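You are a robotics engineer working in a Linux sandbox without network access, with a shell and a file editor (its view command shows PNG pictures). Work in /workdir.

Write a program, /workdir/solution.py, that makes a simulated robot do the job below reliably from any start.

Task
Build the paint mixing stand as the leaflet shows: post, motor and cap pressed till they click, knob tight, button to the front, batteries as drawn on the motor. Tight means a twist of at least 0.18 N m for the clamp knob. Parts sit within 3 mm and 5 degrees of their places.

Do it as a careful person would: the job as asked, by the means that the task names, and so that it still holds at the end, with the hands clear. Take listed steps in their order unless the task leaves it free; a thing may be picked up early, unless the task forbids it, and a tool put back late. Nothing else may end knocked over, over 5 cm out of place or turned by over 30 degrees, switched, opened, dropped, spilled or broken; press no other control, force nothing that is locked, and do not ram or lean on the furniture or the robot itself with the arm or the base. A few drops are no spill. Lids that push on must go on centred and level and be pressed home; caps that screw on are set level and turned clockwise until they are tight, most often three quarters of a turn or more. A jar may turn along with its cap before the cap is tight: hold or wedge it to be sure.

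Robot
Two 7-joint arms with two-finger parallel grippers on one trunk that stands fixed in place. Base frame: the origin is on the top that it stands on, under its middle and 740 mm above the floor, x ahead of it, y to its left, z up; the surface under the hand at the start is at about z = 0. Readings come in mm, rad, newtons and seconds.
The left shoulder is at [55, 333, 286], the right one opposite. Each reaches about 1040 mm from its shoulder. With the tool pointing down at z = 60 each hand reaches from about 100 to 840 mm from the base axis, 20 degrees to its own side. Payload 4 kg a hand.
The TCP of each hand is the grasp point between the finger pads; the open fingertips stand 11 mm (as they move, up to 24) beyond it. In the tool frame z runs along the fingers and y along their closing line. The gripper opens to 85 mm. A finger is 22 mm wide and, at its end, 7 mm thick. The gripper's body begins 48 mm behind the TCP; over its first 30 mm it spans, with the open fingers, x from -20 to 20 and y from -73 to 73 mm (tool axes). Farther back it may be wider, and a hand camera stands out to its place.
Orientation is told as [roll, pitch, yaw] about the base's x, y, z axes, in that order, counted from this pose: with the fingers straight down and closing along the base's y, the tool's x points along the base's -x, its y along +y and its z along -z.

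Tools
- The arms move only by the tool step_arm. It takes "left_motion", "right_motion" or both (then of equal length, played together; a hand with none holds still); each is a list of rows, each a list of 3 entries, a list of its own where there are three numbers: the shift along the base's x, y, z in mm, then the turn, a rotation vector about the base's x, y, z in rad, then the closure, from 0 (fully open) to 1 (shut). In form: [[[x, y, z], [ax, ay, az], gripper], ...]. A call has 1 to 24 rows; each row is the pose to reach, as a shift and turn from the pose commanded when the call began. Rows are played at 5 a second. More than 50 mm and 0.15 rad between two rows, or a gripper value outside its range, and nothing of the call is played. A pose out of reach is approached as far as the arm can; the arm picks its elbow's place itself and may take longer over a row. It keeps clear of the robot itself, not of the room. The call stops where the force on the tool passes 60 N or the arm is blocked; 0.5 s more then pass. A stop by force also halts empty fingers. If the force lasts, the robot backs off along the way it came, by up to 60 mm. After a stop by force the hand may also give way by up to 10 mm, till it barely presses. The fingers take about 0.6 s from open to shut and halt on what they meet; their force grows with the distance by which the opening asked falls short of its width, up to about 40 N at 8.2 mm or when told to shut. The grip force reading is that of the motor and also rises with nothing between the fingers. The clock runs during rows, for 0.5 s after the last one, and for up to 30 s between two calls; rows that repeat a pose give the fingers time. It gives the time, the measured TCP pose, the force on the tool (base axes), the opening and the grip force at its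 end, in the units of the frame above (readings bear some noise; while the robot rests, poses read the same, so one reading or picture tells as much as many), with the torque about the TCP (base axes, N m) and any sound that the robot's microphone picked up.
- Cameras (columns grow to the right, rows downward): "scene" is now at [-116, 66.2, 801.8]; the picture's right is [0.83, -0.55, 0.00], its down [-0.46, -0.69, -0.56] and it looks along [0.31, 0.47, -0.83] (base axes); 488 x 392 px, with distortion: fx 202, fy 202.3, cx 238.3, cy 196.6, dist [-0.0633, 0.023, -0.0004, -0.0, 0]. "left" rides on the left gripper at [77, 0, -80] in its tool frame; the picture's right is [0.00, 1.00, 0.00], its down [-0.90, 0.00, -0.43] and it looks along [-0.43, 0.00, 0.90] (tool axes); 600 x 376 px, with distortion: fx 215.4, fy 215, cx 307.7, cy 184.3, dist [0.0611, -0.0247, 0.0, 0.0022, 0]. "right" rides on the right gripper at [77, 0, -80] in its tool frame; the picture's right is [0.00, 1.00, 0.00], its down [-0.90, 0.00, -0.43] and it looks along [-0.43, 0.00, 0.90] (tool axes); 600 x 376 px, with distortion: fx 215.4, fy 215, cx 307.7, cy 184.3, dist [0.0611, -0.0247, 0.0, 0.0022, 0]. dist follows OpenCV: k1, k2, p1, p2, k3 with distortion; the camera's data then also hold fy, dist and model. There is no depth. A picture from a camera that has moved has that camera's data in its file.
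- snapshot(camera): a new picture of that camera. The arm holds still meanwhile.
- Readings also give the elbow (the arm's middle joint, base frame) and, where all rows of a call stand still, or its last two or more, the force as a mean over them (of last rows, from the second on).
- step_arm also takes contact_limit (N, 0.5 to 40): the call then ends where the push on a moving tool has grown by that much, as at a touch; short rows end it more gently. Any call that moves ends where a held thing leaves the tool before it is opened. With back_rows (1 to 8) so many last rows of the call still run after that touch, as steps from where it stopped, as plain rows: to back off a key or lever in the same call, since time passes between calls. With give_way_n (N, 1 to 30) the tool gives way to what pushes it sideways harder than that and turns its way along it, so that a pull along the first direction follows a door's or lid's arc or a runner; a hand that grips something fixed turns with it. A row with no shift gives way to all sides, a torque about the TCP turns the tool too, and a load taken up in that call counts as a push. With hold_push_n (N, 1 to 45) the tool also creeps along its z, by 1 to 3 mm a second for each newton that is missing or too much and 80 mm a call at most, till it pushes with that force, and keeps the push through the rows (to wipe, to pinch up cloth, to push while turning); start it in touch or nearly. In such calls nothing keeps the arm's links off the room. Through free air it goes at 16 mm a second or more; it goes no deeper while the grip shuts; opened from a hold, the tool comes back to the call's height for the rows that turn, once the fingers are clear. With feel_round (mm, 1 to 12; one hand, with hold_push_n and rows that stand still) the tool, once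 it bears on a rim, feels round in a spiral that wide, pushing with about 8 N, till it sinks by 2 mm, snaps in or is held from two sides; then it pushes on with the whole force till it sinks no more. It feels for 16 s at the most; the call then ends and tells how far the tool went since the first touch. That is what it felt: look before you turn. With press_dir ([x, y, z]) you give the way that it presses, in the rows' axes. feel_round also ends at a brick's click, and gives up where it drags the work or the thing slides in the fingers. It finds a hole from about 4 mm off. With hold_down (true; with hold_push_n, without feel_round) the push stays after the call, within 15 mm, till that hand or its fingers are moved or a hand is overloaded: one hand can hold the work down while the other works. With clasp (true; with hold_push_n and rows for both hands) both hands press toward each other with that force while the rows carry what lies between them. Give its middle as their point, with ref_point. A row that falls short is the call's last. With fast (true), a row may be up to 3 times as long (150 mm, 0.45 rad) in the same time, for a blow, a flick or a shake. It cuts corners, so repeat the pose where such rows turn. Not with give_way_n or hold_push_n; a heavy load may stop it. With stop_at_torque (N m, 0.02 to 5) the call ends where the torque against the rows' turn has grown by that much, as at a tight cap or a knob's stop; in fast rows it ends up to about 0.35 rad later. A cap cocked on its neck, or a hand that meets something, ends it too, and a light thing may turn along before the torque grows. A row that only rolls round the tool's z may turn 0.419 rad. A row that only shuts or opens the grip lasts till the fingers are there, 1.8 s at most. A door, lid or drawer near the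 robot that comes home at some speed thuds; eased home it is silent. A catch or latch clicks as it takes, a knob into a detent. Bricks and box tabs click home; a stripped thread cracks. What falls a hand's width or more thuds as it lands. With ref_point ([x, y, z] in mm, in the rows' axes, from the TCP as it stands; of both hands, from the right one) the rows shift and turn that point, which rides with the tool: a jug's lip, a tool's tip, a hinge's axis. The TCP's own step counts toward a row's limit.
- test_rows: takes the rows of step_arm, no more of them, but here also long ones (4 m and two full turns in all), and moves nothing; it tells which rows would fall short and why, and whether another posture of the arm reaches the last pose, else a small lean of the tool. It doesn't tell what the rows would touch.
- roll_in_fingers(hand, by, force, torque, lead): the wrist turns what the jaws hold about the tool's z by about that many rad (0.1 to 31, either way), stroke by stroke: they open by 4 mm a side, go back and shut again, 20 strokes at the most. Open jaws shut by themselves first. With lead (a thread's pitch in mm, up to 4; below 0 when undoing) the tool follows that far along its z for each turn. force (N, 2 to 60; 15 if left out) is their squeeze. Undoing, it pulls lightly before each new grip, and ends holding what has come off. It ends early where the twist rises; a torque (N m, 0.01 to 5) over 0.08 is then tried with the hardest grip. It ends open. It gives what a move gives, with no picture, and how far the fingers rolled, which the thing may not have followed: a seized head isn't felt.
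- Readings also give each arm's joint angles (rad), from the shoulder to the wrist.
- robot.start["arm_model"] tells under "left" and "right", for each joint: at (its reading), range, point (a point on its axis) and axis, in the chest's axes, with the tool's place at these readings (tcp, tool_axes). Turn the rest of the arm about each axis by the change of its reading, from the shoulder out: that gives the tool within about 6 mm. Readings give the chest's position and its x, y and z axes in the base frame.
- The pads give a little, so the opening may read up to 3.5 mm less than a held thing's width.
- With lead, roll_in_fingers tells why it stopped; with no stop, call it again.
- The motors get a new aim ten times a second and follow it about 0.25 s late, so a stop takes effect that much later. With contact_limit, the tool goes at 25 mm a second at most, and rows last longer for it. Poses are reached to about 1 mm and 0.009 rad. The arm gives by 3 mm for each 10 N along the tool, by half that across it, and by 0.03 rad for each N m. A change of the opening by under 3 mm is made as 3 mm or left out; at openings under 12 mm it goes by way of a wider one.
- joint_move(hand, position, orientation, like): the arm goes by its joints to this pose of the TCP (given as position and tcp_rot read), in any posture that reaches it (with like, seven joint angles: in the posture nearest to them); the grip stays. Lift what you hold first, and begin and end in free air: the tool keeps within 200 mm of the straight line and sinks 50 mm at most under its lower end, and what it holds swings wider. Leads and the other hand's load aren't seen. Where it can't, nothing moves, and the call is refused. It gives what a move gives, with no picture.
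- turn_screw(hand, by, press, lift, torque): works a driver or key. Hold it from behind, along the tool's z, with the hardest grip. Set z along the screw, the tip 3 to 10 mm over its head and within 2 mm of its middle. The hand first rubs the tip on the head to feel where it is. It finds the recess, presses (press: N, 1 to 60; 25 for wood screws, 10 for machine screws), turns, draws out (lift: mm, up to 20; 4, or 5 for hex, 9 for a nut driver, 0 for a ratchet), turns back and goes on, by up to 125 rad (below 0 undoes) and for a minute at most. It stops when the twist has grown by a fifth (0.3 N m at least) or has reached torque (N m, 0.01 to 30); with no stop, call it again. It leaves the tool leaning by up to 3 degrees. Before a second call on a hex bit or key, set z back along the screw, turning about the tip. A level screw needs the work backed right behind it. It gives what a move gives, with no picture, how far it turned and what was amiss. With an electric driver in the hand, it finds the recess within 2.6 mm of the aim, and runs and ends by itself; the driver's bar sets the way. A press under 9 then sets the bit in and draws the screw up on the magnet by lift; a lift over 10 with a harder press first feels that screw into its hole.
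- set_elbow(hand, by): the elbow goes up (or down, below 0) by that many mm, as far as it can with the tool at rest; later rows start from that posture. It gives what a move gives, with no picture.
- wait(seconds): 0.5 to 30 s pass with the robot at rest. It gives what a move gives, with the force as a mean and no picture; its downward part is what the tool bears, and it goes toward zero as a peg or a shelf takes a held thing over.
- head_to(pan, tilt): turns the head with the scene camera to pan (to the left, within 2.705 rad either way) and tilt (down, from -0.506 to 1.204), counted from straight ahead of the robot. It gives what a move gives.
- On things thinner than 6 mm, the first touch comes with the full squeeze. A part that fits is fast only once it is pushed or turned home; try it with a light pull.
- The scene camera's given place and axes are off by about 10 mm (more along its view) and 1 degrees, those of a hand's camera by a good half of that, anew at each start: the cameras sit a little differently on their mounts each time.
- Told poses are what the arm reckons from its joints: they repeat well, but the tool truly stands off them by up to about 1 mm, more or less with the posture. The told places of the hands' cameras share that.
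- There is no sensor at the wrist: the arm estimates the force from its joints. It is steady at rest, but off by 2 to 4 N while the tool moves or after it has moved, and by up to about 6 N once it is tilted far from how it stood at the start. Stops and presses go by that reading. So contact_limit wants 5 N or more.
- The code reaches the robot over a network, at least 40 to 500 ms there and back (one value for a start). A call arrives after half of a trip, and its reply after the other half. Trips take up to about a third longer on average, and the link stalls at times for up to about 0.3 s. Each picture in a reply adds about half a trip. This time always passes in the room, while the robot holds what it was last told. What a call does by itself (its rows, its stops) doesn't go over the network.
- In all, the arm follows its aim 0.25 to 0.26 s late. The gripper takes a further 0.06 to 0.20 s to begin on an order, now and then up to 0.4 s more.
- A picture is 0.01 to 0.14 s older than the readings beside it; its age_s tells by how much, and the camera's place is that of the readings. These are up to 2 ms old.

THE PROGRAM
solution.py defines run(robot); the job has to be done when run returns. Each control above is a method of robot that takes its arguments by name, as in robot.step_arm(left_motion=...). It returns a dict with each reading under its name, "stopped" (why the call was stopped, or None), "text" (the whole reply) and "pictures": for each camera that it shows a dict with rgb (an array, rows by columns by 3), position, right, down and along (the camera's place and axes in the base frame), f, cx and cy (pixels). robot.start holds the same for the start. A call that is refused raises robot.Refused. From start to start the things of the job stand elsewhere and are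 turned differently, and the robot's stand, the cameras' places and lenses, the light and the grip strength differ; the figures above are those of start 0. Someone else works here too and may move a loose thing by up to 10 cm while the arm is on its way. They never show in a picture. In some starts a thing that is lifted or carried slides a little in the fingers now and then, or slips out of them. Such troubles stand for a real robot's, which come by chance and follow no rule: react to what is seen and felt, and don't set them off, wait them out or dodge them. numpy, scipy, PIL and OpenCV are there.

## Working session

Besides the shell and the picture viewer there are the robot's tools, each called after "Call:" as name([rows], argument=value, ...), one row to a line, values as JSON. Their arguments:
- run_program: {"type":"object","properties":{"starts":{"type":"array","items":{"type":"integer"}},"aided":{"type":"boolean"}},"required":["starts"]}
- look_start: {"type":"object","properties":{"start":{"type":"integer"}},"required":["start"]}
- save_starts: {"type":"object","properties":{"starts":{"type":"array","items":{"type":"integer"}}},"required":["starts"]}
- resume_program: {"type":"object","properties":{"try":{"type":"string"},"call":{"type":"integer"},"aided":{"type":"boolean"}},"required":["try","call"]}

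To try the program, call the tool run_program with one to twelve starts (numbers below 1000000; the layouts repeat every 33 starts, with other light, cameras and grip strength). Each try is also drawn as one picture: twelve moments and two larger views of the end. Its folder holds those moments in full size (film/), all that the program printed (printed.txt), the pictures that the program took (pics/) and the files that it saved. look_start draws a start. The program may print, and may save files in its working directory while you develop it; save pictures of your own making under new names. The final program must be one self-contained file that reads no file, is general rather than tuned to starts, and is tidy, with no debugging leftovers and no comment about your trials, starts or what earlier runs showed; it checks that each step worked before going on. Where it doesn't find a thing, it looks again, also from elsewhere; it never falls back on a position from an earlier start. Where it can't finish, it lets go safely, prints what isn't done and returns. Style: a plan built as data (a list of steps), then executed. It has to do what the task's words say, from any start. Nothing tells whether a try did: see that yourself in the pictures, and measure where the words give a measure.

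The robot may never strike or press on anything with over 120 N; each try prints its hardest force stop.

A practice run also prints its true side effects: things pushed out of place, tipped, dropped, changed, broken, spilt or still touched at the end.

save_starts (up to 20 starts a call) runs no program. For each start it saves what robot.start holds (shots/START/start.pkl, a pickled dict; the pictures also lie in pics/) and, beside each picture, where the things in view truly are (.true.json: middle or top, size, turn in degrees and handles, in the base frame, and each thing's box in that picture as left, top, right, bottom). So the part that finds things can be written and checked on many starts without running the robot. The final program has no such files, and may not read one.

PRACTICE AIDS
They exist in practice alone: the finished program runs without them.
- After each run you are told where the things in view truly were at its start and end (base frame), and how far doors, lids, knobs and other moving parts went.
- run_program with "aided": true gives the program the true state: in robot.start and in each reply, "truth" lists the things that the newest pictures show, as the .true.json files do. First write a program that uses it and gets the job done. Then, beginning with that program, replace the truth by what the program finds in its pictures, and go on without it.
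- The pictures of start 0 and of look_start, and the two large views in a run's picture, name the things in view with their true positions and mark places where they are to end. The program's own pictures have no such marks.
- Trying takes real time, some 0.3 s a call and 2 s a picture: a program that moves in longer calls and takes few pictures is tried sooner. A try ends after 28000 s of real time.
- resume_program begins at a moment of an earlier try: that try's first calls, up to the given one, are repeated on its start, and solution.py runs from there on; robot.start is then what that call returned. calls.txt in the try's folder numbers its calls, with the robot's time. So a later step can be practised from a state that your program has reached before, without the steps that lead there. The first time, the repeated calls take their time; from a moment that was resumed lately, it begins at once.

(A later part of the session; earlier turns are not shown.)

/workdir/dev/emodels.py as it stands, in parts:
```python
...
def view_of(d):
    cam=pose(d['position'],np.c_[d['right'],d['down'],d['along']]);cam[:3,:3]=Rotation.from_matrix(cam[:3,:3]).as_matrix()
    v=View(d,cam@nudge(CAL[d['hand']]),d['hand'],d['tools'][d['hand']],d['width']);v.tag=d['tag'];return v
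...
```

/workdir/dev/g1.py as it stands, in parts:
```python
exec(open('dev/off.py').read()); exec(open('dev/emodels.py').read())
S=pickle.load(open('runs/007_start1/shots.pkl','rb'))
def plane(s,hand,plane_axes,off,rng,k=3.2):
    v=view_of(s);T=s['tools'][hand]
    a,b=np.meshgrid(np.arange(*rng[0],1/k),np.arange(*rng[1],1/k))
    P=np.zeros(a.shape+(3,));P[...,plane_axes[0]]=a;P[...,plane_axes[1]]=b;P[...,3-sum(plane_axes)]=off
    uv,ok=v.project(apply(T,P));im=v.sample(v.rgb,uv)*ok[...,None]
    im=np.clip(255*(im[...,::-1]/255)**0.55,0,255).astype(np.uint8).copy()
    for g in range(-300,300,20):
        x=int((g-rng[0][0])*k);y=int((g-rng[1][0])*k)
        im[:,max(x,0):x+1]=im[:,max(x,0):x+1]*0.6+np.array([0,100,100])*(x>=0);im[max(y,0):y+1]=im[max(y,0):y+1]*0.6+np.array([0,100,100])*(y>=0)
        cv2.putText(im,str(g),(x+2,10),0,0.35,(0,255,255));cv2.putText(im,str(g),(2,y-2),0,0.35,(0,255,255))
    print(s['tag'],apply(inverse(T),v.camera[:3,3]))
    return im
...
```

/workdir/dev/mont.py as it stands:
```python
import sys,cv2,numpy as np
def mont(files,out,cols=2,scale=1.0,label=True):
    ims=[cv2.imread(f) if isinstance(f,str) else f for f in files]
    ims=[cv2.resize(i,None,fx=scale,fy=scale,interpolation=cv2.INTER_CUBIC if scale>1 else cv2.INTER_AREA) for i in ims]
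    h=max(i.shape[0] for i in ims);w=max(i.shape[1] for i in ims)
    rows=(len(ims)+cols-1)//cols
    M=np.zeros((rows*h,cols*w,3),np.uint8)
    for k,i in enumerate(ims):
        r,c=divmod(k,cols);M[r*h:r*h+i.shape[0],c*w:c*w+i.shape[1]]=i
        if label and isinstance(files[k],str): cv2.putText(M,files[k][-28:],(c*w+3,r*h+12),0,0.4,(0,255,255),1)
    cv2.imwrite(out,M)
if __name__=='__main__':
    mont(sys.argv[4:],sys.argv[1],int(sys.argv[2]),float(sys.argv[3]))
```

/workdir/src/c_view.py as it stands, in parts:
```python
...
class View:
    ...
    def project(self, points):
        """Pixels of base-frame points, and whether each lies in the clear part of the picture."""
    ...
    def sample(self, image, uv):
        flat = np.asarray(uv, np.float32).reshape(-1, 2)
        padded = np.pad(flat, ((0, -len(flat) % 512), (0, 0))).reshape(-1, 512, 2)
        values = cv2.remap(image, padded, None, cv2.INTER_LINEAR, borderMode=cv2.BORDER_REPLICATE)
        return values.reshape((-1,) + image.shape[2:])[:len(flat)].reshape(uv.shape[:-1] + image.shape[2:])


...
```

View /workdir/dev/m.png

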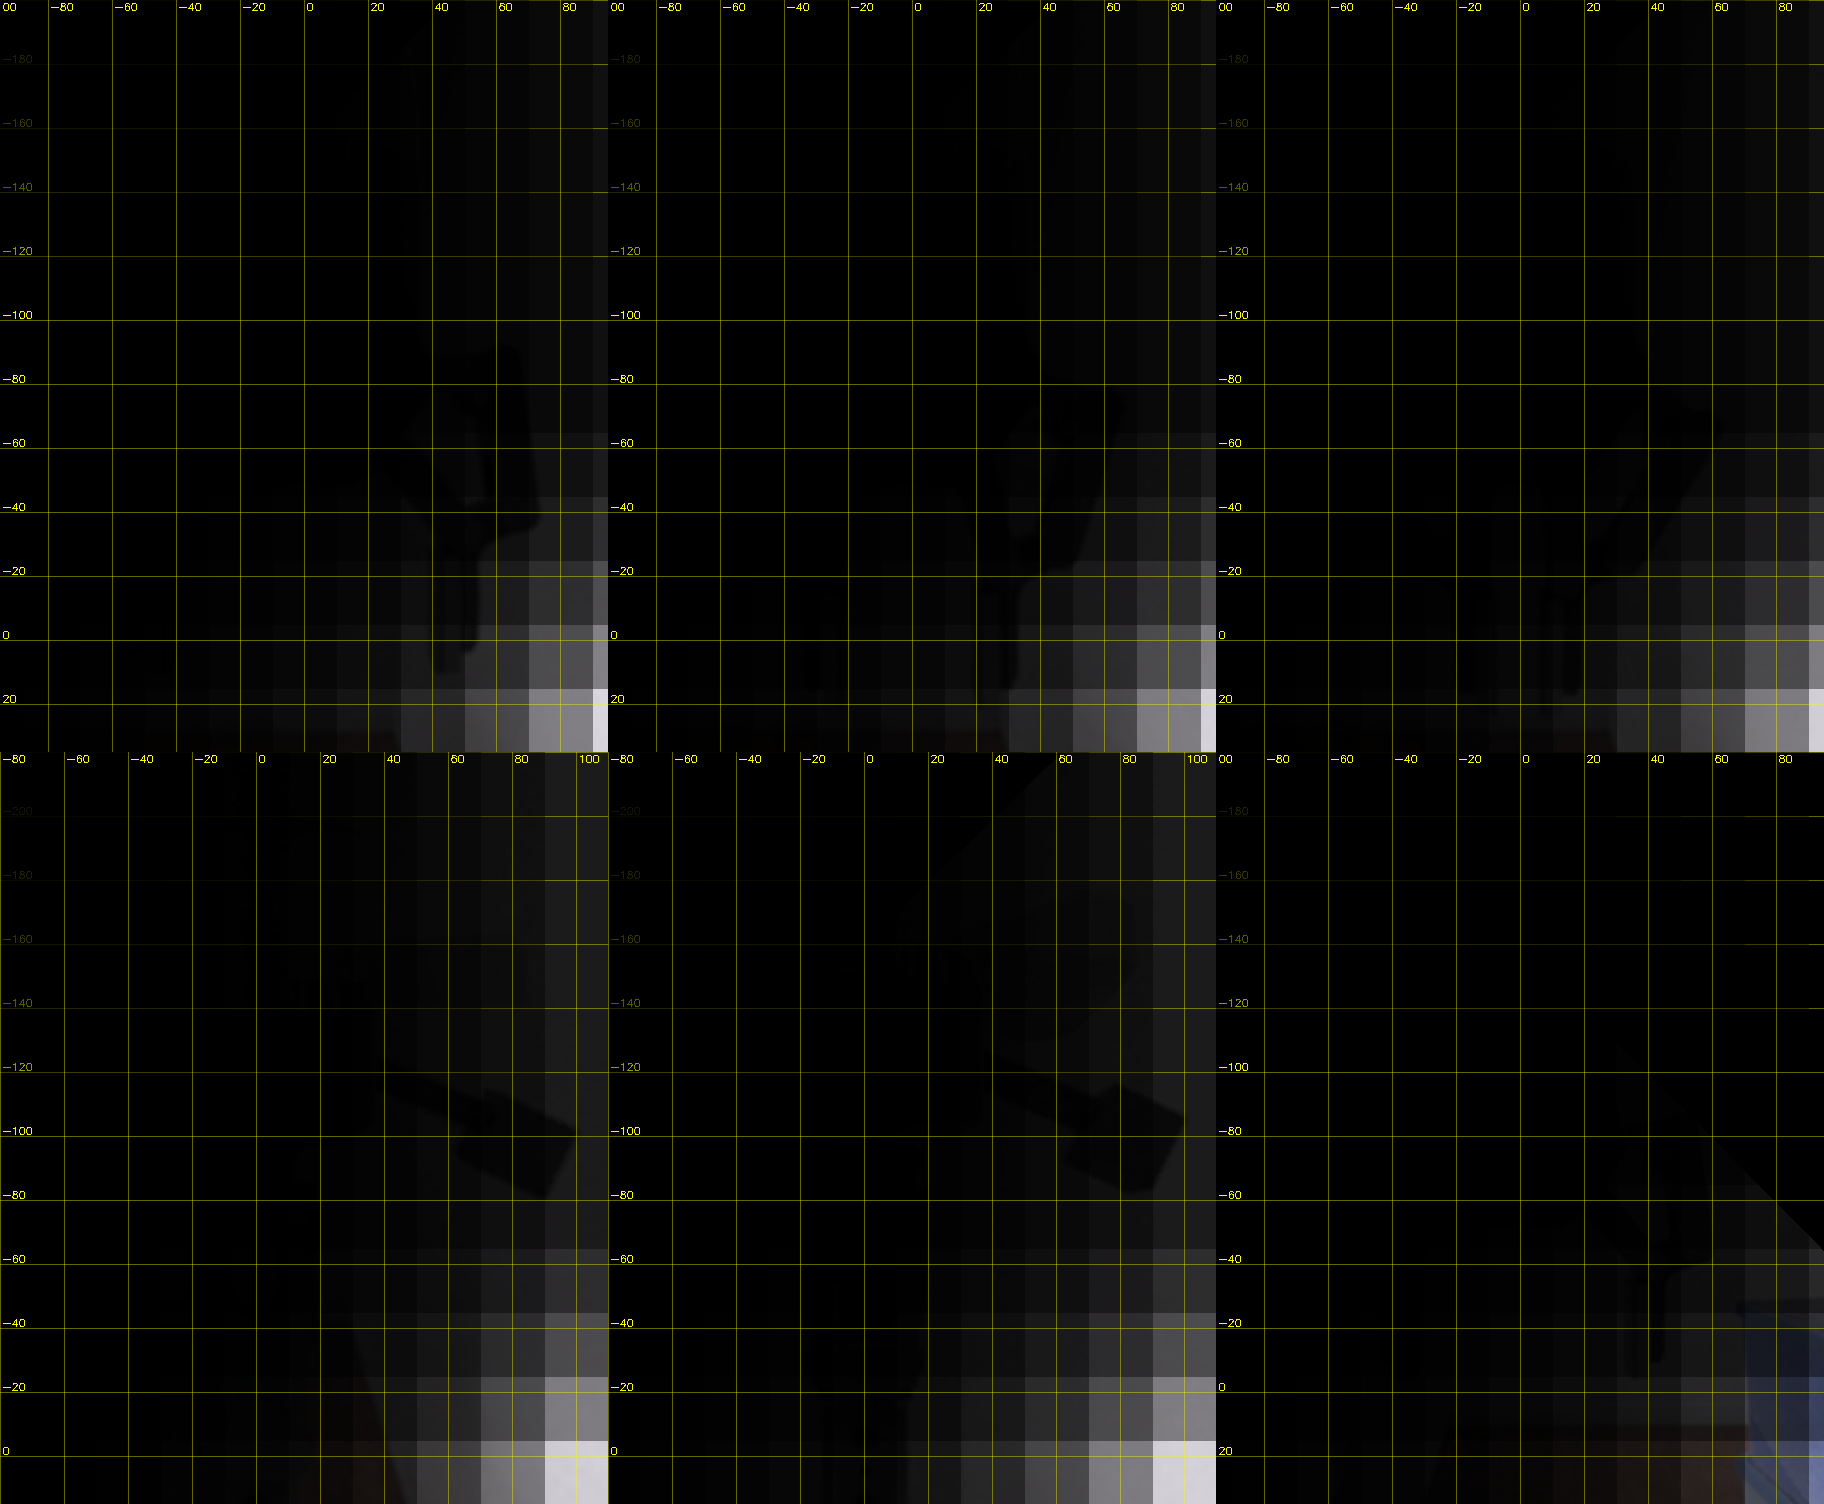

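```bash
cd /workdir && python3 - <<'E'
s=open('dev/g1.py').read()
a=s.index("        im[:,max(x,0)");b=s.index("        cv2.putText")
s=s[:a]+"        o=im.copy();cv2.line(o,(x,0),(x,2000),(0,255,255));cv2.line(o,(0,y),(2000,y),(0,255,255));im=cv2.addWeighted(im,0.7,o,0.3,0)\n"+s[b:]
open('dev/g1.py','w').write(s)
E
python3 dev/g1.py
```

```text
gripper -90 [-263.02   -2.21  -67.65]
gripper w42 [-263.63   -1.36  -66.67]
gripper w14 [-263.63   -1.36  -66.67]
gripper 180 [  -1.43  263.45 -141.9 ]
gripper 180 [ -2.06 262.82 -68.15]
gripper 90 [263.43   0.97 -66.27]
```

View /workdir/dev/m.png

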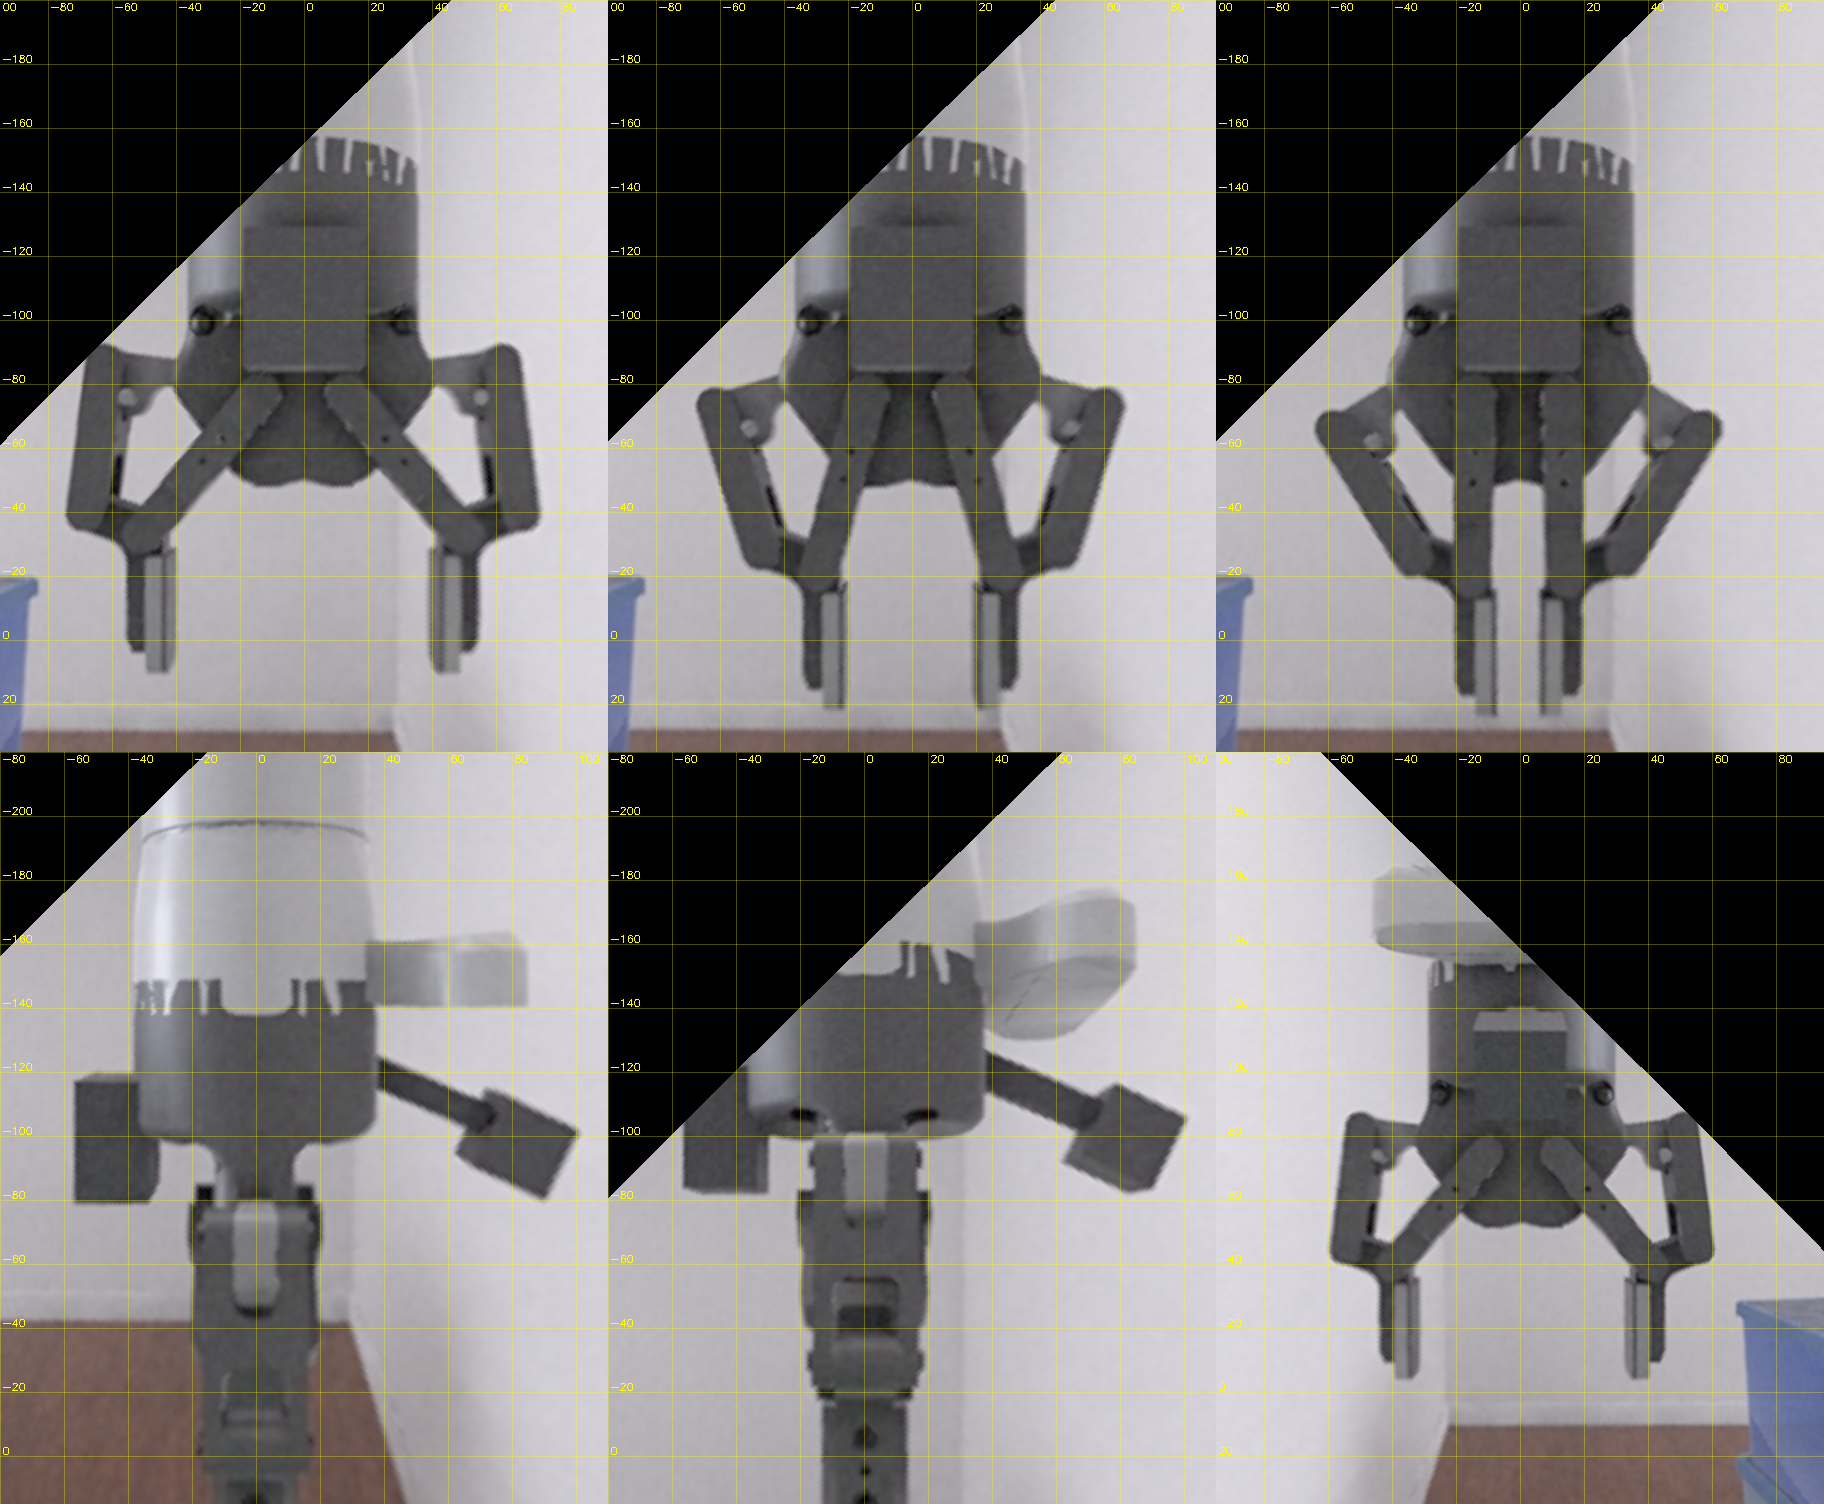

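```bash
cd /workdir && python3 - <<'E'
import pickle
for s in (0,1,2,5,16,22):
    d=pickle.load(open(f'shots/{s}/start.pkl','rb'));print(s,d['head pan, tilt'],d['pictures']['scene']['position'])
print(d.keys(), d['arm_model'].keys())
E
cat > dev/g2.py <<'E'
exec(open('dev/off.py').read()); exec(open('dev/emodels.py').read())
S=pickle.load(open('runs/008_start1/shots.pkl','rb'))+pickle.load(open('runs/007_start1/shots.pkl','rb'))
def plane(s,plane_axes,off,rng,k=1.6):
    v=view_of(s)
    a,b=np.meshgrid(np.arange(*rng[0],1/k),np.arange(*rng[1],1/k)[::-1])
    P=np.zeros(a.shape+(3,));P[...,plane_axes[0]]=a;P[...,plane_axes[1]]=b;P[...,3-sum(plane_axes)]=off
    uv,ok=v.project(P);im=v.sample(v.rgb,uv)*ok[...,None]
    im=np.clip(255*(im[...,::-1]/255)**0.6,0,255).astype(np.uint8).copy()
    for g in range(-400,500,50):
        x=int((g-rng[0][0])*k);y=int((rng[1][1]-g)*k)
        o=im.copy();cv2.line(o,(x,0),(x,2000),(0,255,255));cv2.line(o,(0,y),(2000,y),(0,255,255));im=cv2.addWeighted(im,0.7,o,0.3,0)
        cv2.putText(im,str(g),(x+2,10),0,0.35,(0,255,255));cv2.putText(im,str(g),(2,y-2),0,0.35,(0,255,255))
    print(s['tag'],v.camera[:3,3])
    return im
r=((-200,120),(-20,400))
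mont([plane(S[6],(0,2),0,r),plane(S[8],(0,2),0,r),plane(S[13+9],(0,2),0,r),plane(S[13+15],(1,2),0,((-160,160),(-20,400))),plane(S[13+15],(1,2),60,((170,490),(-20,400))),plane(S[13+21],(0,2),0,r)],'dev/m.png',3)
E
python3 dev/g2.py
```

```text
0 [0.984, 0.976] [-116.    66.2  801.8]
1 [0.267, 1.079] [-90.9  18.9 793.9]
2 [0.309, 1.201] [-101.6   18.7  785.9]
5 [0.942, 1.007] [-114.5   62.6  799.4]
16 [-0.031, 1.201] [-98.7  -1.9 785.9]
22 [0.066, 1.147] [-94.2   4.5 789.2]
dict_keys(['stopped', 'text', 'time', 'left_position', 'left_tcp_rot', 'left_ft_force', 'left_ft_torque', 'left_width', 'left_finger_force', 'left_joint angles', 'left_elbow', 'right_position', 'right_tcp_rot', 'right_ft_force', 'right_ft_torque', 'right_width', 'right_finger_force', 'right_joint angles', 'right_elbow', 'chest position', 'chest axes', 'head pan, tilt', 'pictures', 'arm_model']) dict_keys(['left', 'right'])
arm over [295.81 223.97 286.36]
arm in [296.85 224.67 427.05]
cap held [290.97 -11.21 455.3 ]
bat held [288.79  10.09 455.3 ]
bat held [288.79  10.09 455.3 ]
knob held [384.2 381.8 455.5]
```

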